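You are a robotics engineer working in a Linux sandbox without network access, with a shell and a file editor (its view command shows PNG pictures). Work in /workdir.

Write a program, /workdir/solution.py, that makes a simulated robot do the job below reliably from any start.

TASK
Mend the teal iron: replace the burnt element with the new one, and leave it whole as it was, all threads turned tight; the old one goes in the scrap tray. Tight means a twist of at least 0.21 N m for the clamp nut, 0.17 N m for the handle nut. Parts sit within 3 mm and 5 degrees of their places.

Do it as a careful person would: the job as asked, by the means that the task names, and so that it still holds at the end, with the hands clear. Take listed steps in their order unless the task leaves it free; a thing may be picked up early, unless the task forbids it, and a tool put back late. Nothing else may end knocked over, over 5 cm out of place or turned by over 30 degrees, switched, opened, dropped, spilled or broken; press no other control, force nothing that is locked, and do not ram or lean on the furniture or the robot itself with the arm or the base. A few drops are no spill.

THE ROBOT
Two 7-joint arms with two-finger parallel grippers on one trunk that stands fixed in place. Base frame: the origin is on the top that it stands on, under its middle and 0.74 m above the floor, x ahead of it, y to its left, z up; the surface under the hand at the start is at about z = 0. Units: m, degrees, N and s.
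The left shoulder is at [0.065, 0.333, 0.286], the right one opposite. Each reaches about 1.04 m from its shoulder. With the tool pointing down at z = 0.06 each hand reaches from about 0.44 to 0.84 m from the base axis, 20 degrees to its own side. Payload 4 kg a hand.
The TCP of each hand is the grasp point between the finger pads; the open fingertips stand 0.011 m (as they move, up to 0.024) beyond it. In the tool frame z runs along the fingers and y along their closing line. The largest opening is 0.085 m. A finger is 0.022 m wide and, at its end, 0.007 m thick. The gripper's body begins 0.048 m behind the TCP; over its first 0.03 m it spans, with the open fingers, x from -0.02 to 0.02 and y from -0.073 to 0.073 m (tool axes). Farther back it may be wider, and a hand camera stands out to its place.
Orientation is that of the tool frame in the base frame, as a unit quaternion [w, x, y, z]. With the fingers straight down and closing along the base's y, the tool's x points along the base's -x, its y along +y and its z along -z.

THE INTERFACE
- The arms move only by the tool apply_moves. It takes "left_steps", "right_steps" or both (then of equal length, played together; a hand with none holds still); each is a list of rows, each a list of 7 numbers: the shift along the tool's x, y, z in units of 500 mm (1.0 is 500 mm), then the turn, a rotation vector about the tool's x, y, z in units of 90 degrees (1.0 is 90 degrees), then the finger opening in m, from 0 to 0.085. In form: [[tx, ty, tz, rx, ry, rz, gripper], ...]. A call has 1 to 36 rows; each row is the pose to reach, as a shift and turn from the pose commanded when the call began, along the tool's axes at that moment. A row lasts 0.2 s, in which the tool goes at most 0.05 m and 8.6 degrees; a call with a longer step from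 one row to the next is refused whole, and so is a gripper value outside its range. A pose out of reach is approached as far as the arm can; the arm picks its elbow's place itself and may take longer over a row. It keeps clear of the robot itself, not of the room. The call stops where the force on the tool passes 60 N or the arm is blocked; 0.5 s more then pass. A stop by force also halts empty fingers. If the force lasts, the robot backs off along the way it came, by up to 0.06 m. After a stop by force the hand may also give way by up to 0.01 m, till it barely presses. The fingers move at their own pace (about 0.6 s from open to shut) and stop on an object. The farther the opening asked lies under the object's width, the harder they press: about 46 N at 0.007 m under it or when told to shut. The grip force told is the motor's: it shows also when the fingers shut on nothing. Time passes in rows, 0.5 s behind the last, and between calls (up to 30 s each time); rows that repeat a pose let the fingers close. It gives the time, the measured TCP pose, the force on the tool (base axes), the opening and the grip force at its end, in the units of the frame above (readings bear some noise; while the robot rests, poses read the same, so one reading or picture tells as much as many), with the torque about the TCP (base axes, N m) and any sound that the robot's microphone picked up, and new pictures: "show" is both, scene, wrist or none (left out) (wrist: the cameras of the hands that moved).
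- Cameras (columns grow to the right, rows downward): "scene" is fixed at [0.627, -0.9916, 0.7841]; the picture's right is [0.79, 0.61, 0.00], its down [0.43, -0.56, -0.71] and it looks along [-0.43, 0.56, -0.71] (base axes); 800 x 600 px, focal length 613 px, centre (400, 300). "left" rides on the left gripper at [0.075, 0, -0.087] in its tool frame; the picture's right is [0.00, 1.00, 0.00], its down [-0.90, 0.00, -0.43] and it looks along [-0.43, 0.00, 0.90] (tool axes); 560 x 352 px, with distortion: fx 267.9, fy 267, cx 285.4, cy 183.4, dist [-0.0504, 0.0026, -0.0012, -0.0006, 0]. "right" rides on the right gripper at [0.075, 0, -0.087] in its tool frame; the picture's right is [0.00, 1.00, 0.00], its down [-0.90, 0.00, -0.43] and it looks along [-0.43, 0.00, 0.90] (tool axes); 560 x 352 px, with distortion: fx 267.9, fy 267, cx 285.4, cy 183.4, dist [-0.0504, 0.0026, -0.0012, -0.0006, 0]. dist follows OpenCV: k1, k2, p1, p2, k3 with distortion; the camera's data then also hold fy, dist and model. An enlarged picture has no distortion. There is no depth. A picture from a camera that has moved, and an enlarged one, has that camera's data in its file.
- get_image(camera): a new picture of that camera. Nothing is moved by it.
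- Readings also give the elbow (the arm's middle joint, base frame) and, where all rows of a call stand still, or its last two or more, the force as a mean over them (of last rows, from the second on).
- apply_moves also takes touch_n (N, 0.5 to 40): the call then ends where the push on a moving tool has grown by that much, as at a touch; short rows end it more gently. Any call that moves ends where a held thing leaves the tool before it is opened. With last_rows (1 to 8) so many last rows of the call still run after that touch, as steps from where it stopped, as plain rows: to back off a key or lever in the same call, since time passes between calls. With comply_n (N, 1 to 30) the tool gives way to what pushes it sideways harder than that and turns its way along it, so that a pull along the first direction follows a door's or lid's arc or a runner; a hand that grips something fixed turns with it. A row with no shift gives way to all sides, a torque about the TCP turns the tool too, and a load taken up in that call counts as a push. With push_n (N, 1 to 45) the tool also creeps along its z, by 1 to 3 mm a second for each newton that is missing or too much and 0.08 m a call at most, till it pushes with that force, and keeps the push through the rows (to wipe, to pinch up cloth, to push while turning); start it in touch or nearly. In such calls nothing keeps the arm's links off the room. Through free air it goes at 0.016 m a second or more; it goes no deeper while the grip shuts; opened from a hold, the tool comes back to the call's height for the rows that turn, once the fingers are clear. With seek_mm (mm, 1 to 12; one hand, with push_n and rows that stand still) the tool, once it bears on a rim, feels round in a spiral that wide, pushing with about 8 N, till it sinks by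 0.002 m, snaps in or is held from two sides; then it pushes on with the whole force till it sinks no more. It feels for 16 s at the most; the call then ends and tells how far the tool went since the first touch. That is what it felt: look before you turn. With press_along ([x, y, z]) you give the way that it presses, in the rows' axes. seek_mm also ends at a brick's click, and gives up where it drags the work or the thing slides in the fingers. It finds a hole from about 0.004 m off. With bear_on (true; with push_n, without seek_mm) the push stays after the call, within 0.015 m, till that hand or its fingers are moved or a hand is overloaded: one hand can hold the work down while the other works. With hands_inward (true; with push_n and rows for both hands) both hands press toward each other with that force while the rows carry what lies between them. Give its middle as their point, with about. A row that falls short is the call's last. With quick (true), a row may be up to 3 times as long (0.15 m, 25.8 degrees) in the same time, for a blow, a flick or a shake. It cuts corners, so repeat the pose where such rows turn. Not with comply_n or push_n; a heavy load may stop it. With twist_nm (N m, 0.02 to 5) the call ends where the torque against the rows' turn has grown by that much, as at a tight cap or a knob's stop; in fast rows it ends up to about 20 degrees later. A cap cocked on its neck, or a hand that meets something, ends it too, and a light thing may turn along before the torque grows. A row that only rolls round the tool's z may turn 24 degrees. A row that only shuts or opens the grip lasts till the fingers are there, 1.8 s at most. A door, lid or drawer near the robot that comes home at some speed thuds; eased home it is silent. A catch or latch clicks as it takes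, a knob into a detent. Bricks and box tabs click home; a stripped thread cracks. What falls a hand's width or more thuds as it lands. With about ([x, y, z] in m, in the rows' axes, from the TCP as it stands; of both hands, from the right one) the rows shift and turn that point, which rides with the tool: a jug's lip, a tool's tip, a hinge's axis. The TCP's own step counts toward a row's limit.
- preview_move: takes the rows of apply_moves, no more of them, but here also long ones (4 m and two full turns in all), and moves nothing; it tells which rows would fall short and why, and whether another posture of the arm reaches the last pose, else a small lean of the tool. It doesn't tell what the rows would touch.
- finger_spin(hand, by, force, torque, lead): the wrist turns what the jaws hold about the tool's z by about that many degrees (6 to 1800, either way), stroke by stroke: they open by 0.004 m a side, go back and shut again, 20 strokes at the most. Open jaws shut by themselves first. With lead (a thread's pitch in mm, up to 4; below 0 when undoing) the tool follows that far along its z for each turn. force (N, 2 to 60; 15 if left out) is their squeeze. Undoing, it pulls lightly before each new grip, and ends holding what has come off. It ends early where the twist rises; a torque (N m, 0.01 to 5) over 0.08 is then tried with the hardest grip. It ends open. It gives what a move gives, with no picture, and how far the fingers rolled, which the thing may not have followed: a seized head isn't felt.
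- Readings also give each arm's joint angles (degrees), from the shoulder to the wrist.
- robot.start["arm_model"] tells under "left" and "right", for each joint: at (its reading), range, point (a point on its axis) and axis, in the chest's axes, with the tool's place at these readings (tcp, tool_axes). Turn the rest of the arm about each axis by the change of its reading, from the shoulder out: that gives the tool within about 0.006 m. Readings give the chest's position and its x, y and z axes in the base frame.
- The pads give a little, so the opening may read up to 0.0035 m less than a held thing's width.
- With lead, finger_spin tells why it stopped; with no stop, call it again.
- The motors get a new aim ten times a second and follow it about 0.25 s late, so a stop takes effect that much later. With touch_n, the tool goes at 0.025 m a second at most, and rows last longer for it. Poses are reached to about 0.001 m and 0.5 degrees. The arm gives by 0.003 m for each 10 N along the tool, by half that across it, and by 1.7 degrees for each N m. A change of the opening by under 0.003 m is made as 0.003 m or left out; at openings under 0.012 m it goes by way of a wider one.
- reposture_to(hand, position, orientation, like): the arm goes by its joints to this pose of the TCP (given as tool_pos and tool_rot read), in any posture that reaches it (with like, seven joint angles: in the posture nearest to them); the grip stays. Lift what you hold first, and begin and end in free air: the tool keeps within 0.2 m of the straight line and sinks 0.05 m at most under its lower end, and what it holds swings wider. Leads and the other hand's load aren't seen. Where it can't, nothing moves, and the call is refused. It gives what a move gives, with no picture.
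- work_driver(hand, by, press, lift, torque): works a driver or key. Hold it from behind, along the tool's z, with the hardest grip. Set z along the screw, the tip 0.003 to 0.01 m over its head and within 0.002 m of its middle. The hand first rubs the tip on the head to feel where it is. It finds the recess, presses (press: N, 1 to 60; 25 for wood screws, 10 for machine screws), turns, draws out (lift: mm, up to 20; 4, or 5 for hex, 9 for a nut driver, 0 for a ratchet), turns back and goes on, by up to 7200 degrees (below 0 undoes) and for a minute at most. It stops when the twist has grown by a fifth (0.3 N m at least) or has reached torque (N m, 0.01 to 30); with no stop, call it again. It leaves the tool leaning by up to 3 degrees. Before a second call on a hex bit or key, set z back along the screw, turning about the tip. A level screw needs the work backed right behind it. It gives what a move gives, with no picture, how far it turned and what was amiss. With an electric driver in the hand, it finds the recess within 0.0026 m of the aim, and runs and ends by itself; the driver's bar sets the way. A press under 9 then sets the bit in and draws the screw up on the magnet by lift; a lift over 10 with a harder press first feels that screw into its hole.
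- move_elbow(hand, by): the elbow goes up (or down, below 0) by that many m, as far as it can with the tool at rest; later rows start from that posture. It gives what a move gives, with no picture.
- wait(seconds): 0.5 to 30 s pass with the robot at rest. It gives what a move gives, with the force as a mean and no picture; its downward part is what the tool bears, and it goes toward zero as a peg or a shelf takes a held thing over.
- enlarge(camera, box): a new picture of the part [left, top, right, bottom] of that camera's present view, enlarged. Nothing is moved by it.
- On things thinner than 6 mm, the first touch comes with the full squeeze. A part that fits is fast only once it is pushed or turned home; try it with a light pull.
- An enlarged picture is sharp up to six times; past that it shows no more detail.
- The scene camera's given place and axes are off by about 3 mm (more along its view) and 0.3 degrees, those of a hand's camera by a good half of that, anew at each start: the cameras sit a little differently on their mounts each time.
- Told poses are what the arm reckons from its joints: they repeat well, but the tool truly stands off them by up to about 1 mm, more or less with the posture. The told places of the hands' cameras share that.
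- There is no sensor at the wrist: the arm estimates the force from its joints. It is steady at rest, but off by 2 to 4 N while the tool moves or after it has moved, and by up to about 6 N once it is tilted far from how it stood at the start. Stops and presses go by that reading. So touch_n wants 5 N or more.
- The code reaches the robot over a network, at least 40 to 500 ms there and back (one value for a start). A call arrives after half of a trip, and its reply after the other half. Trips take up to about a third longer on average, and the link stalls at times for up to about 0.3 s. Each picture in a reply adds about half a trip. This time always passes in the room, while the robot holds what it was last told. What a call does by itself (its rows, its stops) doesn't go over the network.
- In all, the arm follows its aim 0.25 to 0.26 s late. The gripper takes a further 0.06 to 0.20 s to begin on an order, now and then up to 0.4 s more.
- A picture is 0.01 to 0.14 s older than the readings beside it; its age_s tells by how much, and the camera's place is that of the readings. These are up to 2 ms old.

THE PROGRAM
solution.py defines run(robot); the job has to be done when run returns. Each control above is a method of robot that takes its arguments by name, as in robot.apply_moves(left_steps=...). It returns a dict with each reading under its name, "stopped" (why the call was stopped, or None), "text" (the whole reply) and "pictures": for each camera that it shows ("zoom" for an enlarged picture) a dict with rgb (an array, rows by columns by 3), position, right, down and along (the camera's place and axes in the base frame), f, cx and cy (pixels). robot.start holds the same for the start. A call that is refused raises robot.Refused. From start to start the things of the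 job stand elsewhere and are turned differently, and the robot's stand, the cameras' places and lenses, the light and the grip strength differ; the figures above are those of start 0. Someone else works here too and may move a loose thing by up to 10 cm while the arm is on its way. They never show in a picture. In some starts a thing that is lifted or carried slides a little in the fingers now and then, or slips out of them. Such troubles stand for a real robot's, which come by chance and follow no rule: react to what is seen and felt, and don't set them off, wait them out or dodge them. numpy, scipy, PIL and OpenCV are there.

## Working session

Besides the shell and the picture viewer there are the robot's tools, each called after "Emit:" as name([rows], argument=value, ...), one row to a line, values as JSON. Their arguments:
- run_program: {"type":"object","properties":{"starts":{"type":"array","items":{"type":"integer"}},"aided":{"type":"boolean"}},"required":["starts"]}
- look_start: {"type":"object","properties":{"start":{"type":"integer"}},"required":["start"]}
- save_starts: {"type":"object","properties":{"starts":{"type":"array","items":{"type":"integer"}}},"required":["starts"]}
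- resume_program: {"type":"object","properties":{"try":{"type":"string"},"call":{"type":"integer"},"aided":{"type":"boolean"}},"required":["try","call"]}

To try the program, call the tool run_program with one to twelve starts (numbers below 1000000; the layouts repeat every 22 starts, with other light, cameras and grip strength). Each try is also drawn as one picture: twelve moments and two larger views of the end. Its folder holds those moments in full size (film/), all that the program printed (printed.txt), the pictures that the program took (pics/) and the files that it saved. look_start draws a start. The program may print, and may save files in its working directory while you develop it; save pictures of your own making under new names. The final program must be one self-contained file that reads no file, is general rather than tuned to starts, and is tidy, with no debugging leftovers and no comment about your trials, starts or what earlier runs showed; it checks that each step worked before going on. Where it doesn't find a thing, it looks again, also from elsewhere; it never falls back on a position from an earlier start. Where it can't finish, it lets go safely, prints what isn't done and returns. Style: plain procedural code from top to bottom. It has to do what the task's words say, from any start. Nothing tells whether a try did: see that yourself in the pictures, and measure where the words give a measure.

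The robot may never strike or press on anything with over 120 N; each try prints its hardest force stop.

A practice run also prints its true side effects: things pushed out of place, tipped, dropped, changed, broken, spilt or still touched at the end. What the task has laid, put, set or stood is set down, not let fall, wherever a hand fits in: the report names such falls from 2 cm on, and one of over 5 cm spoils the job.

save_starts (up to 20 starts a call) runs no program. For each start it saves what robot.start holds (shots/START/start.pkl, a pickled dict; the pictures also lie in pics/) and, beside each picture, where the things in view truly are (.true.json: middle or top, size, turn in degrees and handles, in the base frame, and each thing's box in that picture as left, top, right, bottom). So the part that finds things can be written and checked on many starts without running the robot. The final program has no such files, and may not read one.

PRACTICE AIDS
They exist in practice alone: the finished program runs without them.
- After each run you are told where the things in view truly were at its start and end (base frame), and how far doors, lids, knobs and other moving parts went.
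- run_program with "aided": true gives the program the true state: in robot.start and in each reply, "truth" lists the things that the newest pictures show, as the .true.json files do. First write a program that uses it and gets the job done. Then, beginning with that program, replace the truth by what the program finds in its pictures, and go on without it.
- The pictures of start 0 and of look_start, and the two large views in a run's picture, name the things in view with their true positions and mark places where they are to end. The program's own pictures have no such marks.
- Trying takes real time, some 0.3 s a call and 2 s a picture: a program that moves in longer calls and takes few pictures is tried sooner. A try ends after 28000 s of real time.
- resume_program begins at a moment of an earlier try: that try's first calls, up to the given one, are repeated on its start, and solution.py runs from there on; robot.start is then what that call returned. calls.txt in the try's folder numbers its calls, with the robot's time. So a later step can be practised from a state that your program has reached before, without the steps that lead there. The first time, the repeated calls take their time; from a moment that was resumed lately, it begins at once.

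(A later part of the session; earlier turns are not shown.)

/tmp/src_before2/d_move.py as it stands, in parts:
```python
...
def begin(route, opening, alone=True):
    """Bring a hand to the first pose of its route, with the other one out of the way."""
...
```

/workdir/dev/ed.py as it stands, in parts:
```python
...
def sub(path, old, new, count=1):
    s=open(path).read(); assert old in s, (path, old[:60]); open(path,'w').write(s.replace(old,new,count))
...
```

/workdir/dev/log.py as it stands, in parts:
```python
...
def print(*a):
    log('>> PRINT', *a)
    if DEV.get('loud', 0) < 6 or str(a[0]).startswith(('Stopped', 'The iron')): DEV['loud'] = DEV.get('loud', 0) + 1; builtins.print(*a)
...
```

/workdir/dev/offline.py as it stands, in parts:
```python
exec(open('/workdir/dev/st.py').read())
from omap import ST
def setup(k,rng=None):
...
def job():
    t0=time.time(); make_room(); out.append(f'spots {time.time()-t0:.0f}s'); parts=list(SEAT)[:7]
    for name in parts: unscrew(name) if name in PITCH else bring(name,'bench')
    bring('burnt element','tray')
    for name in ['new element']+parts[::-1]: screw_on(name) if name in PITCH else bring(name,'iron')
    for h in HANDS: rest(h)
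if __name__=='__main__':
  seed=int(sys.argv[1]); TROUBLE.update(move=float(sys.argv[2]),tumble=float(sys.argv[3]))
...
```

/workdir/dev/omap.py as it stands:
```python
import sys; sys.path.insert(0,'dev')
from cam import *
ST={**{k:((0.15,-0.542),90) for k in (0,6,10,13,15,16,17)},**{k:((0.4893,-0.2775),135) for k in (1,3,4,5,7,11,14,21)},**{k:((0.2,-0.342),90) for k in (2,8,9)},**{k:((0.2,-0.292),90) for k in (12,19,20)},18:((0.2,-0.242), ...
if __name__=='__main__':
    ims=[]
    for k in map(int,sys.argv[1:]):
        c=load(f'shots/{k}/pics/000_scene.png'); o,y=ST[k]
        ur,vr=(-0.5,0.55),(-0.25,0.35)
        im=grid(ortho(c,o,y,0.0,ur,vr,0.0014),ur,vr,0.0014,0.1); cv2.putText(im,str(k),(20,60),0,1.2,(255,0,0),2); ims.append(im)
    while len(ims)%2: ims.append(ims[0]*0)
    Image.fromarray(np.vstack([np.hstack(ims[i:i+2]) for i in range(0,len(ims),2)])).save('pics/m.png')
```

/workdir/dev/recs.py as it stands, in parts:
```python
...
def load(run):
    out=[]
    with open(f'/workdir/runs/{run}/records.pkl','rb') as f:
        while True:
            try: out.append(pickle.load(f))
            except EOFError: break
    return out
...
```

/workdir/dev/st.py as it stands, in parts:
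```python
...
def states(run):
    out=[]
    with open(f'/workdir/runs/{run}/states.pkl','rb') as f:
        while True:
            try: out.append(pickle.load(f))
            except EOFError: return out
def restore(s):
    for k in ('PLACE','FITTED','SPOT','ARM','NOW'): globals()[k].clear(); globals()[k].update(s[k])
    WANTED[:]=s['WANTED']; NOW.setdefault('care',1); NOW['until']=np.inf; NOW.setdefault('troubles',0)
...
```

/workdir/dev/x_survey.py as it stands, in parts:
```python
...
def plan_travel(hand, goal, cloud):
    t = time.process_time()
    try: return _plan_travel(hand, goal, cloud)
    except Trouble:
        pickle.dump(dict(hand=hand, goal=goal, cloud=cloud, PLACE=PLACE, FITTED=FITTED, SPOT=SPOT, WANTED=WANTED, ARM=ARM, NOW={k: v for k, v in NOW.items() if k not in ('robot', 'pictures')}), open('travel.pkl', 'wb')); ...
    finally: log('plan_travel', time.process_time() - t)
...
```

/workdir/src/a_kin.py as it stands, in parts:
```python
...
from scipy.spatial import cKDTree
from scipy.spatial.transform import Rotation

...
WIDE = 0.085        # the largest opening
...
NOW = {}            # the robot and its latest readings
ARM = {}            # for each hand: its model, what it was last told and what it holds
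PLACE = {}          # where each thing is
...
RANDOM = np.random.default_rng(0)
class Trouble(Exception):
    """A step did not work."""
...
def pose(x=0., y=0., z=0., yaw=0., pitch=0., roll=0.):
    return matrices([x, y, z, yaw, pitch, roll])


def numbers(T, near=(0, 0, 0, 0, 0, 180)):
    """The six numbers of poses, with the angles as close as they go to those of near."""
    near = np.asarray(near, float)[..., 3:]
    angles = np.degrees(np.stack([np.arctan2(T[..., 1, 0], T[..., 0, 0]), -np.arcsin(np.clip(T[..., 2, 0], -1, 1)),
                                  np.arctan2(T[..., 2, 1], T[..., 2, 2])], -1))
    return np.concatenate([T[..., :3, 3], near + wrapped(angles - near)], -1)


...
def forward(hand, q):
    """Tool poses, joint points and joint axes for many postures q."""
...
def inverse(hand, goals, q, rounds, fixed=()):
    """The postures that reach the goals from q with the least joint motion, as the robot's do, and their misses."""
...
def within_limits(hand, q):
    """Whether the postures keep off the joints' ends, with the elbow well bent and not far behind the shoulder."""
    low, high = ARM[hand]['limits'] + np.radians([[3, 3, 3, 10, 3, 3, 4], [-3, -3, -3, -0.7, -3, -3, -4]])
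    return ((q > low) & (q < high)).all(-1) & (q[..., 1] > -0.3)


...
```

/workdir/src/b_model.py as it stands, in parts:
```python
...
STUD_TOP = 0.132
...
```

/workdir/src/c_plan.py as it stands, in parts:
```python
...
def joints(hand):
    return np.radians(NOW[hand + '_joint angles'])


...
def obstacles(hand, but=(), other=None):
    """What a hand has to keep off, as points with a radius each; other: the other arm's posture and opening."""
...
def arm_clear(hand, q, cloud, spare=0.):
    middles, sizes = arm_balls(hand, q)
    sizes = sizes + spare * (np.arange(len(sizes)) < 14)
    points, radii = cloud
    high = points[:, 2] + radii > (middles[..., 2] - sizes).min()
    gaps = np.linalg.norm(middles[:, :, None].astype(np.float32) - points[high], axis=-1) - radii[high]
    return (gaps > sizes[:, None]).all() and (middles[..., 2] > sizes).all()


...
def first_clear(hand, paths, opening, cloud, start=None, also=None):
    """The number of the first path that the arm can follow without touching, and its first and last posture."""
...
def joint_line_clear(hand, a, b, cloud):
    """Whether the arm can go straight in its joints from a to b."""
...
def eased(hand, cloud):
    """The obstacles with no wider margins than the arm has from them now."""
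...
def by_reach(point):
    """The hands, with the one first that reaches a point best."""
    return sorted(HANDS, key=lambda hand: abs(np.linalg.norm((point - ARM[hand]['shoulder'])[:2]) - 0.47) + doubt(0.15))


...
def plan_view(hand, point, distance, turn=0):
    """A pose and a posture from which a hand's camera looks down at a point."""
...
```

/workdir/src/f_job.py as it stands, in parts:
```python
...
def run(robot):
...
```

```bash
cd /workdir && cat runs/050_start123/log.txt | cut -c1-260 | head -90; cat dev/log.py; cat dev/st.py
```

```text
@@ find_iron sole #1 5s  scores [0.57] [ 0.1496 -0.5432  0.     89.6784  0.      0.    ]  err [-0.4 -1.2  0. ] yaw -0.3 tilt 0
2 [13] l repos0 {'like': [20.0, 0.0, 0.0, 55.0, 0.0, 100.0, 0.0]} p[0.4241, 0.1953, 0.6061] a[-20.0, -24.9, 180.2] F[-0.1, -0.6, -0.5] T-0.03 w0.0853 q[23, 0, 3, 55, 0, 100, 0]  
3 [18] r repos0 {'like': [20.0, 0.0, 0.0, 55.0, 0.0, 100.0, 0.0]} p[0.424, -0.1954, 0.607] a[20.1, -24.8, 179.8] F[1.8, 0.9, -1.4] T0.01 w0.0853 q[5, 1, -16, 54, 1, 100, 0]  
@@ find_leaflet leaflet #2 1s  scores [0.66] [-0.1514 -0.5176  0.     98.294   0.      0.    ]  
5 [22] r repos0 {'like': [20.0, 0.0, 0.0, 55.0, 0.0, 100.0, 0.0]} p[0.4243, -0.1959, 0.6066] a[19.9, -24.9, 180.0] F[1.4, 0.8, -1.3] T-0.02 w0.0853 q[5, 1, -16, 54, 0, 100, 0]  
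plan_travel 1.1310895909999994
6 [25] l repos0 {'like': [38.0, -15.0, -13.0, 44.0, -10.0, 81.0, -1.0]} p[0.2025, 0.014, 0.8584] a[-54.2, -69.6, 174.4] F[0.5, -0.9, -1.9] T-0.3 w0.0853 q[35, -15, -14, 44, -12, 81, 0]  
7 [30] l repos0 {'like': [66.0, 32.0, -2.0, 60.0, -38.0, 72.0, -85.0]} p[0.1309, -0.318, 0.3953] a[18.3, 37.1, 161.3] F[1.2, 2.2, -1.1] T0.22 w0.0853 q[66, 32, -2, 60, -37, 72, -86]  
8 [34] l repos0 {'like': [64.0, 51.0, 0.0, 51.0, -18.0, 44.0, -134.0]} p[0.3604, -0.4255, 0.2344] a[75.4, 35.1, 167.9] F[0.4, 1.4, -1.7] T-0.04 w0.0853 q[64, 51, 1, 51, -19, 44, -133]  
9 [36] l repos0 {'like': [75.0, 60.0, -0.0, 38.0, -25.0, 54.0, -135.0]} p[0.1689, -0.4933, 0.2054] a[69.9, 35.9, 180.2] F[0.6, 1.0, -1.7] T0.0 w0.0853 q[75, 60, 0, 38, -25, 55, -135]  
10 [38] l apply1  p[0.1683, -0.494, 0.2052] a[69.8, 35.8, 180.3] F[0.8, 1.3, -2.0] T0.03 w0.0853 q[75, 60, 0, 37, -25, 55, -136]  
12 [40] l repos0 {'like': [75.0, 60.0, -0.0, 37.0, -25.0, 55.0, -143.0]} p[0.168, -0.494, 0.2057] a[79.4, 35.6, 185.7] F[0.3, 1.4, -2.2] T0.02 w0.0853 q[76, 60, 1, 38, -26, 55, -143]  
14 [45] l repos0 {'like': [76.0, 60.0, 1.0, 38.0, -26.0, 55.0, -86.0]} p[0.1687, -0.4946, 0.2056] a[14.6, 22.7, 151.2] F[-0.3, 2.4, -2.0] T0.09 w0.0853 q[75, 60, -1, 37, -23, 54, -87]  
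16 [50] l repos0 {'like': [75.0, 60.0, -1.0, 37.0, -23.0, 54.0, -29.0]} p[0.1672, -0.495, 0.2059] a[-34.6, -9.8, 145.2] F[0.7, 2.2, -1.7] T0.1 w0.0853 q[74, 60, -3, 37, -21, 55, -30]  
18 [55] l repos0 {'like': [74.0, 60.0, -3.0, 37.0, -21.0, 55.0, 29.0]} p[0.1684, -0.4951, 0.2055] a[-92.6, -34.6, 169.6] F[0.9, 2.2, -1.3] T0.1 w0.0853 q[74, 60, -6, 37, -19, 54, 28]  
20 [60] l repos0 {'like': [74.0, 60.0, -6.0, 37.0, -19.0, 54.0, 86.0]} p[0.1683, -0.4957, 0.2059] a[-159.6, -25.3, 206.3] F[0.1, 1.7, -1.1] T0.17 w0.0853 q[73, 61, -8, 36, -16, 54, 85]  
22 [65] l repos0 {'like': [73.0, 61.0, -8.0, 36.0, -16.0, 54.0, 143.0]} p[0.1669, -0.4962, 0.2058] a[149.9, 6.7, 215.2] F[0.3, 1.7, -2.0] T0.1 w0.0853 q[72, 61, -12, 36, -12, 54, 142]  
@@ calibrate sole #9 5s None scores [0.71, 0.71, 0.57, 0.71, 0.67, 0.67, 0.45, 0.67, 0.56, 0.57, 0.57, 0.57] [ 0.1501 -0.5408  0.     89.9439  0.      0.    ] moved 2.6 err [0.1 1.2 0. ] yaw -0.1 tilt 0 [ 0.5615  0.0764 -1.1036]
plan_travel 0.7464861359999997
24 [69] l repos0 {'like': [68.0, 43.0, -10.0, 27.0, -21.0, 53.0, 135.0]} p[0.2104, -0.4925, 0.5678] a[165.1, 13.3, 242.9] F[1.6, 1.5, -2.8] T-0.23 w0.0853 q[67, 43, -14, 27, -17, 52, 134]  
25 [77] l repos0 {'like': [57.0, 4.0, -10.0, 59.0, 9.0, 101.0, 3.0]} p[0.2598, -0.01, 0.5581] a[-68.2, -16.8, 188.9] F[-0.3, -0.8, 0.3] T-0.16 w0.0853 q[61, 3, -5, 59, 9, 100, 3]  
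26 [80] l repos0 {'like': [20.0, 0.0, 0.0, 55.0, 0.0, 100.0, 0.0]} p[0.424, 0.1956, 0.6059] a[-20.1, -25.1, 180.1] F[0.1, -2.3, 0.5] T-0.07 w0.0853 q[36, -1, 16, 56, 0, 100, 0]  
27 [89] r repos0 {'like': [-67.0, -4.0, -0.0, 128.0, 0.0, 56.0, 157.0]} p[0.1496, -0.5404, 0.2217] a[89.8, 0.2, 179.8] F[0.4, 0.1, 0.1] T0.13 w0.0853 q[-62, -5, 5, 128, 0, 56, 156]  
28 [90] r apply1  p[0.1499, -0.5405, 0.2219] a[89.8, 0.2, 179.8] F[0.4, 0.1, 0.3] T0.13 w0.0853 q[-62, -5, 5, 128, 0, 56, 156]  
30 [92] r repos0 {'like': [-62.0, -5.0, 5.0, 128.0, 0.0, 56.0, 143.0]} p[0.1499, -0.5405, 0.2219] a[76.8, 0.2, 179.9] F[0.0, -0.2, 0.8] T0.22 w0.0853 q[-62, -5, 5, 128, 0, 56, 143]  
32 [97] r repos0 {'like': [-62.0, -5.0, 5.0, 128.0, 0.0, 56.0, 86.0]} p[0.1499, -0.5402, 0.2215] a[19.7, 0.3, 179.7] F[-0.1, -1.0, -0.5] T0.11 w0.0853 q[-64, -5, 2, 128, 1, 56, 86]  
34 [102] r repos0 {'like': [-64.0, -5.0, 2.0, 128.0, 1.0, 56.0, 29.0]} p[0.15, -0.5403, 0.2212] a[-37.6, -0.0, 179.6] F[-0.1, 0.6, -0.4] T0.05 w0.0853 q[-66, -5, 0, 128, 0, 56, 29]  
36 [107] r repos0 {'like': [-66.0, -5.0, 0.0, 128.0, 0.0, 56.0, -29.0]} p[0.1502, -0.5404, 0.2209] a[-95.3, -0.3, 180.0] F[0.2, 0.1, -0.4] T0.0 w0.0853 q[-69, -5, -2, 128, 0, 56, -28]  
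38 [112] r repos0 {'like': [-69.0, -5.0, -2.0, 128.0, 0.0, 56.0, -86.0]} p[0.1498, -0.5408, 0.2207] a[-153.2, -0.1, 180.3] F[0.7, -1.0, -0.7] T0.01 w0.0853 q[-71, -4, -4, 128, 0, 56, -86]  
40 [117] r repos0 {'like': [-71.0, -4.0, -4.0, 128.0, -0.0, 56.0, -143.0]} p[0.1497, -0.5408, 0.2205] a[149.0, 0.2, 180.2] F[1.9, 0.2, 0.0] T0.15 w0.0853 q[-74, -4, -6, 128, 0, 56, -143]  
@@ calibrate sole #16 5s None scores [0.75, 0.75, 0.55, 0.75, 0.69, 0.69, 0.68, 0.69, 0.61, 0.61, 0.62, 0.62] [ 0.1486 -0.5425  0.     89.767   0.      0.    ] moved 2.4 err [-1.4 -0.5  0. ] yaw -0.2 tilt 0 [ 0.7715  1.0997 -1.4197]
42 [120] l repos0 {'like': [20.0, 0.0, 0.0, 55.0, 0.0, 100.0, 0.0]} p[0.4243, 0.1961, 0.6066] a[-20.0, -24.9, 179.9] F[0.5, -2.3, 0.0] T-0.05 w0.0853 q[36, 0, 16, 55, 0, 100, 0]  
43 [123] r repos0 {'like': [-77.0, 18.0, 0.0, 90.0, 8.0, 80.0, -135.0]} p[0.108, -0.7196, 0.2864] a[149.8, -10.6, 179.9] F[0.8, 0.5, 0.3] T0.12 w0.0853 q[-78, 18, -1, 90, 8, 80, -135]  
44 [124] r apply1  p[0.1083, -0.7193, 0.2867] a[150.0, -10.5, 180.0] F[0.6, 0.7, 0.4] T0.13 w0.0853 q[-78, 18, -1, 90, 8, 80, -135]  
@@ locate tray #19 4s None scores [0.83, 0.83, 0.83, 0.83, 0.85, 0.85] [  0.114   -0.7632   0.     -21.9012   0.       0.    ] moved 108.4 err [-3.  -1.2 -0. ] yaw 0.1 tilt None
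48 [138] r repos0 {'like': [20.0, 0.0, 0.0, 55.0, 0.0, 100.0, 0.0]} p[0.4246, -0.196, 0.6057] a[20.2, -24.9, 179.9] F[1.2, 0.2, -0.8] T0.04 w0.0853 q[7, 0, -13, 55, 0, 100, 0]  
plan_travel 0.7364725029999981
49 [140] l repos0 {'like': [39.0, -9.0, 2.0, 41.0, 4.0, 114.0, -7.0]} p[0.291, 0.177, 0.7139] a[-27.8, -34.7, 178.1] F[-0.6, -2.2, 0.4] T-0.07 w0.0853 q[38, -9, 0, 41, 4, 113, -6]  
50 [147] l repos0 {'like': [64.0, 27.0, -32.0, 30.0, 13.0, 91.0, -118.0]} p[0.1725, -0.2666, 0.5868] a[28.4, 18.1, 150.5] F[0.8, 1.1, -0.1] T-0.11 w0.0853 q[64, 27, -32, 31, 13, 91, -118]  
51 [150] l repos0 {'like': [70.0, 50.0, -0.0, 36.0, -4.0, 93.0, -101.0]} p[0.2523, -0.2833, 0.2649] a[29.9, 4.7, 179.8] F[-1.9, 0.2, -0.7] T0.09 w0.0853 q[70, 50, 0, 37, -4, 92, -100]  
52 [151] l apply1  p[0.2526, -0.2831, 0.2659] a[30.0, 4.7, 179.7] F[-1.9, 0.5, -0.5] T0.09 w0.0853 q[70, 50, 0, 37, -4, 92, -100]  
@@ locate new element #22 15s None scores [0.52, 0.49, 0.52, 0.51, 0.51, 0.43, 0.48, 0.68, 0.5, 0.67, 0.51, 0.5] [ 0.2234 -0.2876  0.     46.4554  0.      0.    ] moved 121.3 err [-0.9  0.2 -0.5] yaw 0.5 tilt 0
>> PRINT Stopped, as survey only. Not done: take the rear nut off; take the front nut off; take the handle off; take the knob off; take the hood off; take the clamp nut off; take the plate off; scrap the burnt element; fit the new element; fit the plate; fit t
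## [151] free_hands

# ---- development logging
import pickle, time, traceback, builtins
np.set_printoptions(precision=4, suppress=True, linewidth=220)
DEV = dict(n=0, pic=0, truth={}, ctx=[])
def log(*a):
    with open('log.txt', 'a') as f: builtins.print(*a, file=f)
def print(*a):
    log('>> PRINT', *a)
    if DEV.get('loud', 0) < 6 or str(a[0]).startswith(('Stopped', 'The iron')): DEV['loud'] = DEV.get('loud', 0) + 1; builtins.print(*a)
_command = command
def command(control, **k):
    try: r = _command(control, **k)
    except NOW['robot'].Refused as e: log('REFUSED', control, e); raise
    DEV['n'] += 1
    if control not in ('enlarge', 'get_image'):
        h = k.get('hand') or ('left' if 'left_steps' in k else 'right')
        ks = {a: (np.round(b).tolist() if a == 'like' else b) for a, b in k.items() if 'steps' not in a and a not in ('hand', 'position', 'orientation', 'press_along')}
        extra = [l for l in r['text'].split('\n') if not l.startswith(('left_', 'right_', 'time', 'chest', 'stop', 'truth', 'left joints', 'right joints'))]
        s = numbers(tool(h))
        log(f"{DEV['n']} [{NOW['time']:.0f}] {h[0]} {control[:5]}{len(k.get(h + '_steps', []))} {ks or ''} p{NOW[h + '_tool_pos']} a{s[3:].round(1).tolist()} F{NOW[h + '_wrist_force']} T{NOW[h + '_ft_torque'][2]} w{NOW[h + '_gripper_width']} q{[round(x) for x in NOW[h + '_joint angles']]} {(r['stopped'] or '').replace('the force on the tool changed by as much as was asked', 'TOUCH').split('; the commanded')[0][11:130]} {str(extra or '')[:300]}")
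    return r
_snapshot = snapshot
def snapshot(*a, **k):
    view = _snapshot(*a, **k); DEV['pic'] += 1
    kind, name = DEV['ctx'][-1] if DEV['ctx'] else ('none', '')
    rec = dict(kind=kind, name=name, view={k: v for k, v in view.items() if k in ('camera', 'pose', 'f', 'centre', 'size')}, png=cv2.imencode('.png', view['rgb'][..., ::-1])[1].tobytes(), n=DEV['n'], time=NOW['time'],
               place=dict(PLACE), fitted=set(FITTED), truth=NOW.get('truth'), tools={h: tool(h) for h in HANDS}, widths={h: NOW[h + '_gripper_width'] for h in HANDS},
               joints={h: joints(h) for h in HANDS}, holds={h: (ARM[h]['part'], ARM[h]['hold']) for h in HANDS}, shifts={h: ARM[h]['shift'].copy() for h in HANDS})
    with open('records.pkl', 'ab') as f: pickle.dump(rec, f)
    return view
TN = {'rear nut': ('handle nut', 0, .007), 'front nut': ('handle nut', 0, .007), 'handle': ('iron handle', 0, .029), 'knob': ('heat knob', 0, .007), 'hood': ('iron hood', .004, .023),
      'clamp nut': ('clamp nut', 0, .0065), 'plate': ('pressure plate', .0105, .0055), 'burnt element': ('burnt element', .0025, .0115), 'new element': ('new element', .0025, .0115),
      'sole': ('soleplate', .011, .07), 'tray': ('scrap tray', 0, .004), 'leaflet': ('leaflet', 0, .133)}
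def versus(name, T):
    n, du, dz = TN[name]; c = [t for t in NOW.get('truth') or [] if t['name'] == n]; p = moved(T, np.array([[du, 0, dz]]))[0]
    if not c: return ''
    t = min(c, key=lambda t: np.linalg.norm(t.get('centre', t.get('top')) - p))
    return 'err %s yaw %.1f tilt %s' % (((p - t.get('centre', t.get('top'))) * 1000).round(1), 0 if name in ROUND else wrapped(2 * (numbers(T)[3] - t['yaw'] - 90 * (name == 'tray'))) / 2, t.get('tilt'))
def six(T): return numbers(T, (0,) * 6).round(4)
def seeing(fn, result=None):
    f = globals()[fn]
    def g(*a, **k):
        name = a[0] if a and a[0] in TN else ARM[a[0]]['part'] if fn == 'check_hold' else 'burnt element' if fn == 'element_clings' else 'leaflet' if fn == 'find_leaflet' else 'sole'
        before = PLACE.get(name); DEV['ctx'].append((fn, name)); DEV['scores'] = []; t = time.process_time()
        try: r = f(*a, **k)
        finally: DEV['ctx'].pop()
        T = r if isinstance(r, np.ndarray) else PLACE[name]
        log(f"@@ {fn} {name} #{DEV['pic']} {time.process_time() - t:.0f}s", '' if T is r else r, 'scores', DEV['scores'][-12:], six(T), '' if before is None else 'moved %.1f' % (1000 * apart(before, T)), versus(name, T),
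            *(['sole', versus('sole', PLACE['sole'])] if fn == 'sighted' and name not in ROUND and at_home(name) else []), *([ARM[a[0]]['shift'] * 1000] if fn == 'calibrate' else []))
        return r
    globals()[fn] = g
_rolled_over = rolled_over
def rolled_over(*a):
    r = _rolled_over(*a); log('   ways', DEV['pic'], np.round([f[0] for f in r], 2).tolist()); return r
for _n in ('examine', 'sighted', 'check_hold', 'element_clings', 'locate', 'find_iron', 'find_leaflet', 'calibrate'): seeing(_n)
_best_fit = best_fit
def best_fit(*a):
    r = _best_fit(*a); DEV['scores'].append(round(float(r[0]), 2)); return r
def traced(name):
    f = globals()[name]
    def g(*a, **k):
        t = time.process_time(); log(f"## [{NOW['time']:.0f}] {name}", *[x for x in a if isinstance(x, (str, int, float))])
        if name in ('attempt', 'unscrew', 'screw_on', 'tighten', 'free_hands'):
            with open('states.pkl', 'ab') as o: pickle.dump(dict(n=DEV['n'], name=name, args=[x for x in a if isinstance(x, str)], PLACE=PLACE, FITTED=FITTED, SPOT=SPOT, WANTED=WANTED, ARM=ARM, NOW={k: v for k, v in NOW.items() if k not in ('robot', 'pictures')}), o)
        r = f(*a, **k)
        if name.startswith(('plan', 'twist', 'keep', 'element', 'persist', 'tighten')): log('   ->', f'{time.process_time() - t:.1f}s', {a: (np.round(b, 3).tolist() if a != 'keys' else np.round(np.array(b)[[1, 5] if len(b) > 6 else [0]], 3).tolist()) for a, b in r.items() if a in ('keys', 'lean', 'cost')} if isinstance(r, dict) else r)
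        return r
    globals()[name] = g
for _n in ('bring', 'attempt', 'plan_route', 'unscrew', 'screw_on', 'undo', 'tighten', 'press_knob', 'come_to_nut', 'part_plate', 'pull_knob', 'slide_on', 'lay_down', 'free_hands', 'keep_spots', 'lift', 'approach'): traced(_n)
_run = run
def run(robot):
    pickle.dump({k: v for k, v in robot.start.items()}, open('start.pkl', 'wb'))
    try: _run(robot)
    except Exception: log(traceback.format_exc()); builtins.print(traceback.format_exc()[-600:])
import re,sys,time,json,pickle
sys.path.insert(0,'/workdir/dev')
for f in ('a_kin','b_model','c_plan','d_move','e_see','f_job'): exec(compile(open(f'/workdir/src/{f}.py').read(),f,'exec'))
np.set_printoptions(precision=3,suppress=True,linewidth=200)
def states(run):
    out=[]
    with open(f'/workdir/runs/{run}/states.pkl','rb') as f:
        while True:
            try: out.append(pickle.load(f))
            except EOFError: return out
def restore(s):
    for k in ('PLACE','FITTED','SPOT','ARM','NOW'): globals()[k].clear(); globals()[k].update(s[k])
    WANTED[:]=s['WANTED']; NOW.setdefault('care',1); NOW['until']=np.inf; NOW.setdefault('troubles',0)
def loc(T): 
    n=numbers(np.linalg.inv(PLACE['jig'])@T); return f'({n[0]:.2f},{n[1]:.2f},{n[3]:.0f})'
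def draw(out='/workdir/pics/m.png',extra=(),label=''):
    im=np.full((380,560,3),255,np.uint8); J=np.linalg.inv(PLACE['jig'])
    def dots(P,c):
        for u,v,z in moved(J,P):
            if z<0.3: cv2.circle(im,(int(280+u*620),int(250-v*620)),1,c,-1)
    for n,T in PLACE.items(): dots(moved(T,SKIN[n]),(0,0,0) if n in('kits','backdrop','leaflet') else (0,0,255) if n=='tray' else (0,160,0) if 'element' in n else (150,150,150))
    for n,T in SPOT.items(): dots(moved(T,SKIN[n]),(255,0,0))
    dots(TRUNK,(200,0,200))
    for P in extra: dots(P,(0,140,255))
    for h in HANDS: dots(at_height(disc(0.046,*column(h)[0,:2]),0),(200,0,200))
    cv2.line(im,(0,int(250+0.18*620)),(560,int(250+0.18*620)),(0,0,0)); cv2.putText(im,str(label),(10,30),0,1,(0,0,255),2)
    if out: cv2.imwrite(out,im)
    return im
```

```bash
cd /workdir && cat > dev/t_travel.py <<'EOF'
exec(open('/workdir/dev/st.py').read())
s=states('050_start123')[-1]; restore(s)
for n in ('tray','new element'): PLACE.pop(n)
rng=np.random.default_rng(int(sys.argv[1]))
def put(h,q): NOW[h+'_joint angles']=np.degrees(q); ARM[h]['told']=numbers(forward(h,q[None])[0][0])
T0=forward('left',np.radians([[72,61,-12,36,-12,54,142]]))[0]
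for i in range(int(sys.argv[2])):
    q=np.radians([72,61,-12,36,-12,54,142])+rng.normal(0,0.02,7); q[2]+=rng.normal(0,0.15)
    q=inverse('left',T0@pose(*rng.normal(0,0.002,3)),q[None],10,fixed=[2])[0][0]
    put('left',q); put('right',np.radians([5,1,-16,54,0,100,0])+rng.normal(0,[0.05,0.01,0.05,0.01,0.01,0.01,0.01]))
    raw=obstacles('left',other=(joints('right'),WIDE)); cloud=eased('left',raw)
    t=time.time()
    try: r=len(plan_travel('left',ARM['left']['rest'],cloud))
    except Trouble as e: r='FAIL'
    print(i,np.degrees(q).round(),r,f'{time.time()-t:.1f}s',len(raw[0])-len(cloud[0]),within_limits('left',q),joint_line_clear('left',q,q,cloud),flush=True)
EOF
timeout 500 python dev/t_travel.py 0 60
```

```text
0 [ 74.  61.  -3.  35. -21.  56. 145.] 6 4.6s 0 True True
1 [ 72.  61. -11.  35. -13.  55. 142.] 2 0.8s 0 True True
2 [ 74.  61.  -4.  36. -20.  55. 145.] 2 0.4s 0 True True
3 [ 70.  62. -22.  37.  -2.  53. 138.] 3 0.9s 0 True True
4 [ 77.  60.   7.  36. -32.  56. 149.] 2 0.3s 0 True True
5 [ 71.  62. -18.  34.  -6.  55. 140.] 2 1.9s 0 True True
6 [ 70.  61. -19.  37.  -4.  53. 139.] 3 3.1s 0 True True
7 [ 75.  61.  -1.  37. -23.  55. 146.] 3 1.0s 0 True True
8 [ 72.  61. -13.  35. -10.  55. 141.] 3 1.4s 0 True True
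9 [ 75.  60.  -2.  37. -23.  54. 146.] 2 0.1s 0 True True
10 [ 75.  60.   1.  37. -25.  55. 147.] 2 0.7s 0 True True
11 [ 71.  62. -17.  35.  -7.  54. 140.] 3 0.8s 0 True True
12 [ 73.  61.  -7.  36. -17.  54. 144.] 3 3.5s 0 True True
13 [ 71.  62. -17.  36.  -6.  54. 140.] 3 1.0s 0 True True
14 [ 78.  60.   9.  36. -34.  57. 149.] 3 0.2s 0 True True
15 [ 70.  62. -19.  36.  -4.  54. 140.] 3 5.3s 0 True True
16 [ 73.  60.  -9.  36. -16.  54. 143.] 4 1.8s 0 True True
17 [ 70.  61. -21.  37.  -2.  53. 138.] 4 1.3s 0 True True
18 [ 69.  62. -24.  36.   2.  53. 137.] 2 0.2s 0 True True
19 [ 73.  61.  -7.  36. -18.  54. 145.] 3 0.1s 0 True True
20 [ 71.  62. -16.  36.  -7.  54. 140.] 3 2.4s 0 True True
21 [ 71.  62. -17.  35.  -6.  54. 140.] 2 2.2s 0 True True
22 [ 77.  60.   7.  36. -32.  56. 149.] FAIL 7.0s 0 True True
23 [ 75.  61.  -1.  36. -24.  55. 146.] 2 2.7s 0 True True
24 [ 71.  61. -17.  37.  -7.  53. 140.] 3 1.2s 0 True True
25 [ 75.  60.  -1.  37. -24.  55. 146.] 3 0.3s 0 True True
26 [ 74.  60.  -3.  37. -22.  55. 146.] 3 0.9s 0 True True
27 [ 71.  61. -16.  36.  -7.  54. 140.] 4 1.1s 0 True True
28 [ 72.  61. -11.  35. -13.  54. 142.] 4 4.4s 0 True True
29 [ 76.  60.   1.  37. -26.  55. 147.] 3 2.0s 0 True True
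30 [ 73.  61.  -9.  37. -15.  54. 143.] 2 0.8s 0 True True
31 [ 73.  61.  -9.  37. -15.  53. 143.] 3 0.2s 0 True True
32 [ 73.  61.  -9.  36. -15.  55. 143.] 3 0.3s 0 True True
33 [ 68.  62. -25.  37.   2.  53. 137.] 2 0.1s 0 True True
34 [ 76.  60.   1.  37. -26.  55. 147.] 2 0.6s 0 True True
35 [ 73.  60.  -9.  37. -15.  54. 143.] 3 0.6s 0 True True
36 [ 71.  61. -16.  36.  -8.  54. 140.] 2 1.3s 0 True True
37 [ 69.  62. -24.  36.   1.  54. 138.] FAIL 7.8s 0 True True
38 [ 68.  63. -26.  36.   4.  53. 137.] 3 5.8s 0 True True
39 [ 73.  61.  -9.  35. -15.  54. 143.] 4 5.6s 0 True True
40 [ 74.  60.  -4.  37. -20.  54. 145.] 2 2.4s 0 True True
41 [ 70.  62. -20.  34.  -3.  55. 139.] 2 1.0s 0 True True
42 [ 71.  61. -16.  37.  -8.  53. 140.] FAIL 8.2s 0 True True
43 [ 68.  63. -26.  36.   3.  54. 137.] 4 7.3s 0 True True
44 [ 72.  61. -10.  36. -14.  54. 143.] 2 4.1s 0 True True
45 [ 71.  61. -17.  36.  -6.  53. 140.] FAIL 7.6s 0 True True
46 [ 73.  60.  -8.  36. -17.  54. 144.] 4 0.9s 0 True True
47 [ 73.  60.  -6.  37. -18.  54. 144.] 3 2.4s 0 True True
48 [ 72.  61. -14.  35. -10.  55. 141.] 2 1.7s 0 True True
49 [ 72.  61. -10.  36. -14.  54. 143.] 2 2.7s 0 True True
50 [ 74.  61.  -6.  36. -19.  54. 145.] 3 1.5s 0 True True
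51 [ 72.  61. -13.  35. -11.  55. 142.] 3 6.7s 0 True True
52 [ 75.  60.  -2.  37. -22.  54. 145.] 3 0.6s 0 True True
53 [ 71.  61. -16.  37.  -8.  54. 140.] 3 0.2s 0 True True
54 [ 77.  60.   7.  37. -32.  57. 149.] 6 5.2s 0 True True
55 [ 75.  61.  -1.  35. -24.  56. 146.] 4 2.3s 0 True True
56 [ 71.  61. -18.  37.  -6.  53. 140.] 2 2.0s 0 True True
57 [ 73.  61.  -9.  36. -15.  54. 143.] 3 1.5s 0 True True
58 [ 79.  61.  14.  36. -39.  58. 151.] FAIL 7.1s 0 True True
59 [ 72.  61. -13.  36. -11.  54. 142.] 2 1.1s 0 True True
```

```bash
cd /workdir && cat > dev/t_collect.py <<'EOF'
import sys
ARGS=sys.argv[1:]
exec(open('/workdir/dev/offline.py').read().split("if __name__")[0])
Q=[]
_pt=plan_travel
def plan_travel(hand,goal,cloud):
    if not joint_line_clear(hand,joints(hand),goal,cloud):
        Q.append(dict(k=K,hand=hand,start=joints(hand),goal=goal,cloud=cloud,arm=dict(ARM[hand])))
    for _ in range(6):
        try: return _pt(hand,goal,cloud)
        except Trouble: print('  fail',K,hand,np.degrees(joints(hand)).round(),np.degrees(goal).round(),flush=True)
    raise Trouble('x')
def calib(hand):
    top = PLACE['sole'] @ pose(z=STUD_TOP)
    options = [[numbers(top @ pose(0, 0, 0, yaw, lean, 180) @ pose(z=-0.09))] for lean in range(0, 55, 9) for yaw in range(0, 360, 20)]
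    found = first_clear(hand, options, WIDE, obstacles(hand))
    begin(dict(hand=hand, posture=found[1], keys=options[found[0]]), WIDE)
    posture=joints(hand)
    for roll in np.linspace(-2.5, 2.5, 6) * (1 if posture[6] < 0 else -1):
        q = np.r_[posture[:6], roll]
        if joint_line_clear(hand, joints(hand), q, obstacles(hand)): put(hand,q)
for K in map(int,ARGS[1:]):
    RNG=np.random.default_rng(700+K); setup(K,RNG); out=[]; t0=time.time(); n=len(Q)
    try:
        for hand in by_reach(PLACE['sole'][:3, 3])[::-1]: calib(hand)
        for name in ('tray','new element'):
            for spot in [(PLACE['jig']@pose(-0.2 if name=='tray' else 0.2))[:3,3]]:
              for count in range(2):
                routes = (plan_view(hand, spot, far, 120 * count) for far in (0.4, 0.34, 0.48) for hand in by_reach(spot))
                route = next(filter(None, routes), None)
                if route: begin(route, WIDE)
        job()
    except Trouble as e: print('FAILED',e)
    print(K,len(Q)-n,f'{time.time()-t0:.0f}s',flush=True)
    pickle.dump(Q,open(f'/tmp/Q{ARGS[0]}.pkl','wb'))
EOF
(python dev/t_collect.py a 13 0 1 2 3 4 5 6 7 8 9 > /tmp/qa.txt 2>&1 &) ; timeout 570 python dev/t_collect.py b 10 11 12 14 15 16 17 18 19 20 21 > /tmp/qb.txt 2>&1; cat /tmp/qa.txt /tmp/qb.txt
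```

```text
13 5 55s
0 4 36s
1 2 27s
2 3 108s
3 1 23s
4 3 31s
5 0 34s
6 4 36s
7 1 32s
10 4 41s
11 2 25s
12 4 56s
14 1 22s
15 4 27s
16 3 52s
17 5 36s
18 3 56s
19 5 86s
20 6 148s
```

```bash
cd /workdir && sleep 100; cat /tmp/qa.txt /tmp/qb.txt | tail -14; cat > dev/t_rrt.py <<'EOF'
exec(open('/workdir/dev/st.py').read())
Q=pickle.load(open('/tmp/Qa.pkl','rb'))+pickle.load(open('/tmp/Qb.pkl','rb'))
s=states('050_start123')[-1]; restore(s)
for n in ('tray','new element'): PLACE.pop(n)
def put(h,q): NOW[h+'_joint angles']=np.degrees(q)
for q in ([72,61,-12,36,-12,54,142],[69,62,-24,36,1,54,138],[77,60,7,36,-32,56,149]):
    put('left',np.radians(q)); put('right',np.radians([5,1,-16,54,0,100,0]))
    Q.append(dict(k=123,hand='left',start=np.radians(q),goal=ARM['left']['rest'],cloud=eased('left',obstacles('left',other=(joints('right'),WIDE))),arm=dict(ARM['left'])))
CNT=[0]
_j=joint_line_clear
def joint_line_clear(*a): CNT[0]+=1; return _j(*a)
def short(hand,way,cloud):
    for k in range(len(way) - 2, 0, -1):
        if joint_line_clear(hand, way[k - 1], way[k + 1], cloud): del way[k]
    return way[1:]
def old(hand,goal,cloud): return plan_travel(hand,goal,cloud)
def toward(hand,goal,cloud,N=1500,step=0.7):
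    start=joints(hand); trees=[[[start]],[[goal]]]
    for count in range(N):
        mine, theirs = trees[count % 2], trees[1 - count % 2]
        aim = start + RANDOM.random()*(goal-start) + RANDOM.normal([0, -0.5, 0, -0.2, 0, 0, 0], [0.6, 0.3, 0.6, 0.4, 0.7, 0.5, 0.9])*RANDOM.uniform(0.2,1)
        branch = min(mine, key=lambda way: np.abs(way[-1] - aim).sum())
        q = branch[-1] + RANDOM.uniform(0.1, step) * (aim-branch[-1])
        if within_limits(hand, q) and joint_line_clear(hand, branch[-1], q, cloud):
            mine.append(branch + [q])
            nearest = min(theirs, key=lambda way: np.abs(way[-1] - q).sum())
            if joint_line_clear(hand, q, nearest[-1], cloud):
                return short(hand,(mine[-1] + nearest[::-1])[::1 if count % 2 == 0 else -1],cloud)
    raise Trouble('')
W=np.array([3,3,1.5,2,0.7,0.7,0.3])
def weighted(hand,goal,cloud,N=1500,step=1):
    start=joints(hand); trees=[[[start]],[[goal]]]
    for count in range(N):
        mine, theirs = trees[count % 2], trees[1 - count % 2]
        aim = start + RANDOM.random()*(goal-start) + RANDOM.normal([0, -0.5, 0, -0.2, 0, 0, 0], [0.6, 0.3, 0.6, 0.4, 0.7, 0.5, 0.9])*RANDOM.uniform(0.2,1)
        branch = min(mine, key=lambda way: np.abs(way[-1] - aim)@W)
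        q = branch[-1] + RANDOM.uniform(0.1, step) * (aim-branch[-1])
        if within_limits(hand, q) and joint_line_clear(hand, branch[-1], q, cloud):
            mine.append(branch + [q])
            nearest = min(theirs, key=lambda way: np.abs(way[-1] - q)@W)
            if joint_line_clear(hand, q, nearest[-1], cloud):
                return short(hand,(mine[-1] + nearest[::-1])[::1 if count % 2 == 0 else -1],cloud)
    raise Trouble('')
def restart(hand,goal,cloud,N=1500,every=150):
    start=joints(hand)
    for count in range(N):
        if count%every==0: trees=[[[start]],[[goal]]]
        mine, theirs = trees[count % 2], trees[1 - count % 2]
        branch = mine[RANDOM.integers(len(mine))]
        upward = RANDOM.normal([0, -0.5, 0, -0.2, 0, 0, 0], [0.6, 0.3, 0.6, 0.4, 0.7, 0.5, 0.9])
        q = branch[-1] + RANDOM.uniform(0.1, 0.5) * upward
        if within_limits(hand, q) and joint_line_clear(hand, branch[-1], q, cloud):
            mine.append(branch + [q])
            nearest = min(theirs, key=lambda way: np.abs(way[-1] - q).sum())
            if joint_line_clear(hand, q, nearest[-1], cloud):
                return short(hand,(mine[-1] + nearest[::-1])[::1 if count % 2 == 0 else -1],cloud)
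    raise Trouble('')
if __name__=='__main__':
  for name in sys.argv[2:]:
    f=globals()[name]; res=[]; lens=[]; t=time.time()
    for i,q in enumerate(Q):
        ARM[q['hand']]=q['arm']; put(q['hand'],q['start']); row=[]
        for _ in range(int(sys.argv[1])*(5 if q['k']==123 else 1)):
            CNT[0]=0
            try:
                w=f(q['hand'],q['goal'],q['cloud']); row.append(CNT[0]); lens.append(np.abs(np.diff([q['start']]+w,axis=0)).max(1).sum()/np.abs(q['start']-q['goal']).max())
            except Trouble: row.append(9999)
        res.append(row)
    a=np.concatenate(res)
    print(name,len(a),'fails',(a==9999).sum(),'pcts',np.percentile(a,[50,80,90,97,99]).round(),'len',np.percentile(lens,[50,90,100]).round(2),f'{time.time()-t:.0f}s')
    print('   worst',[(i,Q[i]['k'],int(np.median(r)),max(r)) for i,r in sorted(enumerate(res),key=lambda x:-np.mean(x[1]))[:8]],flush=True)
EOF
(timeout 450 python dev/t_rrt.py 4 old restart > /tmp/r1.txt 2>&1 &); timeout 450 python dev/t_rrt.py 4 toward weighted; sleep 20; cat /tmp/r1.txt
```

```text
5 0 34s
6 4 36s
7 1 32s
8 9 196s
10 4 41s
11 2 25s
12 4 56s
14 1 22s
15 4 27s
16 3 52s
17 5 36s
18 3 56s
19 5 86s
20 6 148s
toward 336 fails 2 pcts [  18.  221.  576. 1184. 1584.] len [1.1  1.44 3.41] 434s
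   worst [(33, 10, 965, 9999), (71, 123, 384, 9999), (19, 6, 694, 995), (51, 17, 687, 905), (50, 17, 327, 1627), (18, 6, 514, 1188), (6, 0, 566, 1099), (32, 10, 374, 1215)]
```

```bash
cd /workdir && cat /tmp/r1.txt; ps aux | grep python | head; cat /tmp/qa.txt | tail -3; tail -2 /tmp/qb.txt
```

```text
agent    15586  0.0  0.0   4320  2672 ?        S    01:50   0:00 grep python
7 1 32s
8 9 196s
9 6 249s
19 5 86s
20 6 148s
```

```bash
cd /workdir && cat > /tmp/prof.py <<'EOF'
import sys; sys.argv=['x']; __name__='m'
exec(open('/workdir/dev/t_rrt.py').read())
import cProfile,pstats
q=Q[71]; ARM[q['hand']]=q['arm']; put(q['hand'],q['start']); print(len(q['cloud'][0]))
def go():
    for _ in range(4):
        try: old(q['hand'],q['goal'],q['cloud'])
        except Trouble: pass
cProfile.run('go()','/tmp/p.out'); pstats.Stats('/tmp/p.out').sort_stats('cumtime').print_stats(14)
EOF
python /tmp/prof.py | cut -c1-150; cat dev/ed.py
```

```text
10128
Tue Dec 29 01:51:08 2026    /tmp/p.out

         46480 function calls in 0.783 seconds

   Ordered by: cumulative time
   List reduced from 93 to 14 due to restriction <14>

   ncalls  tottime  percall  cumtime  percall filename:lineno(function)
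        1    0.000    0.000    0.783    0.783 {built-in method builtins.exec}
        1    0.000    0.000    0.783    0.783 <string>:1(<module>)
        1    0.000    0.000    0.783    0.783 /tmp/prof.py:5(go)
        4    0.000    0.000    0.783    0.196 <string>:16(old)
        4    0.007    0.002    0.783    0.196 c_plan:127(plan_travel)
      106    0.000    0.000    0.772    0.007 <string>:11(joint_line_clear)
      106    0.006    0.000    0.771    0.007 c_plan:102(joint_line_clear)
      106    0.249    0.002    0.637    0.006 c_plan:56(arm_clear)
     4817    0.338    0.000    0.338    0.000 {method 'reduce' of 'numpy.ufunc' objects}
       64    0.056    0.001    0.083    0.001 c_plan:39(boxes_clear)
      106    0.002    0.000    0.028    0.000 c_plan:8(arm_balls)
      212    0.015    0.000    0.023    0.000 a_kin:105(forward)


A,B,C,D,E,F=['/workdir/src/'+n for n in ('a_kin.py','b_model.py','c_plan.py','d_move.py','e_see.py','f_job.py')]
def sub(path, old, new, count=1):
    s=open(path).read(); assert old in s, (path, old[:60]); open(path,'w').write(s.replace(old,new,count))
def cut(path, start, end, new=''):
    s=open(path).read(); a=s.index(start); b=s.index(end,a) if end else len(s); open(path,'w').write(s[:a]+new+s[b:])
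```

```bash
cd /workdir && cp -r src /tmp/src_v1 && python - <<'EOF'
exec(open('dev/ed.py').read())
sub(C,"""    high = points[:, 2] + radii > (middles[..., 2] - sizes).min()
    gaps = np.linalg.norm(middles[:, :, None].astype(np.float32) - points[high], axis=-1) - radii[high]
    return (gaps > sizes[:, None]).all() and (middles[..., 2] > sizes).all()
""","""    low, high = (middles - sizes[:, None]).min((0, 1)), (middles + sizes[:, None]).max((0, 1))
    near = ((points + radii[:, None] > low) & (points - radii[:, None] < high)).all(1)
    gaps = (cdist(middles.reshape(-1, 3), points[near]) - radii[near]).min(1, initial=np.inf)
    return low[2] > 0 and (gaps.reshape(-1, len(sizes)) > sizes).all()
""")
sub(A,"from scipy.spatial.transform","from scipy.spatial.distance import cdist\nfrom scipy.spatial.transform")
EOF
python /tmp/prof.py | cut -c1-150 | head -20
(timeout 500 python dev/t_rrt.py 4 old restart > /tmp/r1.txt 2>&1 &); timeout 500 python dev/t_rrt.py 4 weighted; sleep 20; cat /tmp/r1.txt
```

```text
10128
Tue Dec 29 01:51:17 2026    /tmp/p.out

         47679 function calls in 0.186 seconds

   Ordered by: cumulative time
   List reduced from 107 to 14 due to restriction <14>

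   ncalls  tottime  percall  cumtime  percall filename:lineno(function)
        1    0.000    0.000    0.186    0.186 {built-in method builtins.exec}
        1    0.000    0.000    0.186    0.186 <string>:1(<module>)
        1    0.000    0.000    0.186    0.186 /tmp/prof.py:5(go)
        4    0.000    0.000    0.186    0.047 <string>:16(old)
        4    0.003    0.001    0.186    0.047 c_plan:128(plan_travel)
      106    0.000    0.000    0.181    0.002 <string>:11(joint_line_clear)
      106    0.003    0.000    0.180    0.002 c_plan:103(joint_line_clear)
      106    0.031    0.000    0.078    0.001 c_plan:56(arm_clear)
       64    0.048    0.001    0.070    0.001 c_plan:39(boxes_clear)
     4965    0.037    0.000    0.037    0.000 {method 'reduce' of 'numpy.ufunc' objects}
      106    0.002    0.000    0.022    0.000 c_plan:8(arm_balls)
weighted 360 fails 0 pcts [  13.  147.  296.  591. 1050.] len [1.1  1.74 4.84] 80s
   worst [(54, 16, 797, 1516), (77, 123, 272, 1450), (0, 13, 269, 591), (6, 0, 315, 396), (75, 123, 152, 1203), (18, 6, 271, 448), (57, 17, 143, 667), (19, 6, 99, 814)]
old 360 fails 5 pcts [  14.  177.  460.  858. 9999.] len [1.21 1.69 2.6 ] 91s
   worst [(1, 13, 621, 9999), (19, 6, 366, 9999), (56, 17, 184, 9999), (76, 123, 455, 9999), (77, 123, 335, 9999), (49, 15, 475, 779), (38, 10, 328, 1095), (6, 0, 350, 689)]
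```

```bash
cd /workdir && sleep 60; cat /tmp/r1.txt; cat >> dev/t_rrt.py <<'EOF'
EOF
python - <<'EOF'
s=open('/workdir/dev/t_rrt.py').read()
new='''
def longer(hand,goal,cloud): return restart(hand,goal,cloud,12000,600)
def longw(hand,goal,cloud,N=12000,every=600):
    start=joints(hand)
    for count in range(N):
        if count%every==0: trees=[[[start]],[[goal]]]
        mine, theirs = trees[count % 2], trees[1 - count % 2]
        branch = mine[RANDOM.integers(len(mine))]
        upward = RANDOM.normal([0, -0.5, 0, -0.2, 0, 0, 0], [0.6, 0.3, 0.6, 0.4, 0.7, 0.5, 0.9])
        q = branch[-1] + RANDOM.uniform(0.1, 0.5) * upward
        if within_limits(hand, q) and joint_line_clear(hand, branch[-1], q, cloud):
            mine.append(branch + [q])
            nearest = min(theirs, key=lambda way: np.abs(way[-1] - q)@W)
            if joint_line_clear(hand, q, nearest[-1], cloud):
                return short(hand,(mine[-1] + nearest[::-1])[::1 if count % 2 == 0 else -1],cloud)
    raise Trouble('')
if __name__'''
open('/workdir/dev/t_rrt.py','w').write(s.replace('\nif __name__',new))
EOF
(timeout 500 python dev/t_rrt.py 12 longer > /tmp/r2.txt 2>&1 &); timeout 500 python dev/t_rrt.py 12 longw; sleep 20; cat /tmp/r2.txt
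```

```text
old 360 fails 5 pcts [  14.  177.  460.  858. 9999.] len [1.21 1.69 2.6 ] 91s
   worst [(1, 13, 621, 9999), (19, 6, 366, 9999), (56, 17, 184, 9999), (76, 123, 455, 9999), (77, 123, 335, 9999), (49, 15, 475, 779), (38, 10, 328, 1095), (6, 0, 350, 689)]
restart 360 fails 0 pcts [  14.  187.  369.  707. 1033.] len [1.22 1.65 3.39] 49s
   worst [(18, 6, 431, 1275), (49, 15, 325, 1254), (50, 15, 469, 902), (56, 17, 412, 701), (57, 17, 276, 930), (39, 10, 274, 813), (77, 123, 302, 1466), (19, 6, 350, 619)]
longw 1080 fails 0 pcts [  12.  174.  407.  794. 1137.] len [1.23 1.76 3.82] 282s
   worst [(38, 10, 302, 1280), (77, 123, 298, 2627), (18, 6, 318, 1129), (49, 15, 364, 1045), (1, 13, 178, 2297), (0, 13, 272, 833), (75, 123, 215, 1383), (6, 0, 192, 842)]
longer 1080 fails 0 pcts [  14.  167.  383.  847. 1213.] len [1.23 1.72 5.27] 283s
   worst [(1, 13, 287, 1749), (77, 123, 349, 2185), (18, 6, 326, 1164), (54, 16, 290, 1288), (49, 15, 181, 1091), (75, 123, 201, 2417), (39, 10, 211, 927), (76, 123, 204, 1263)]
```

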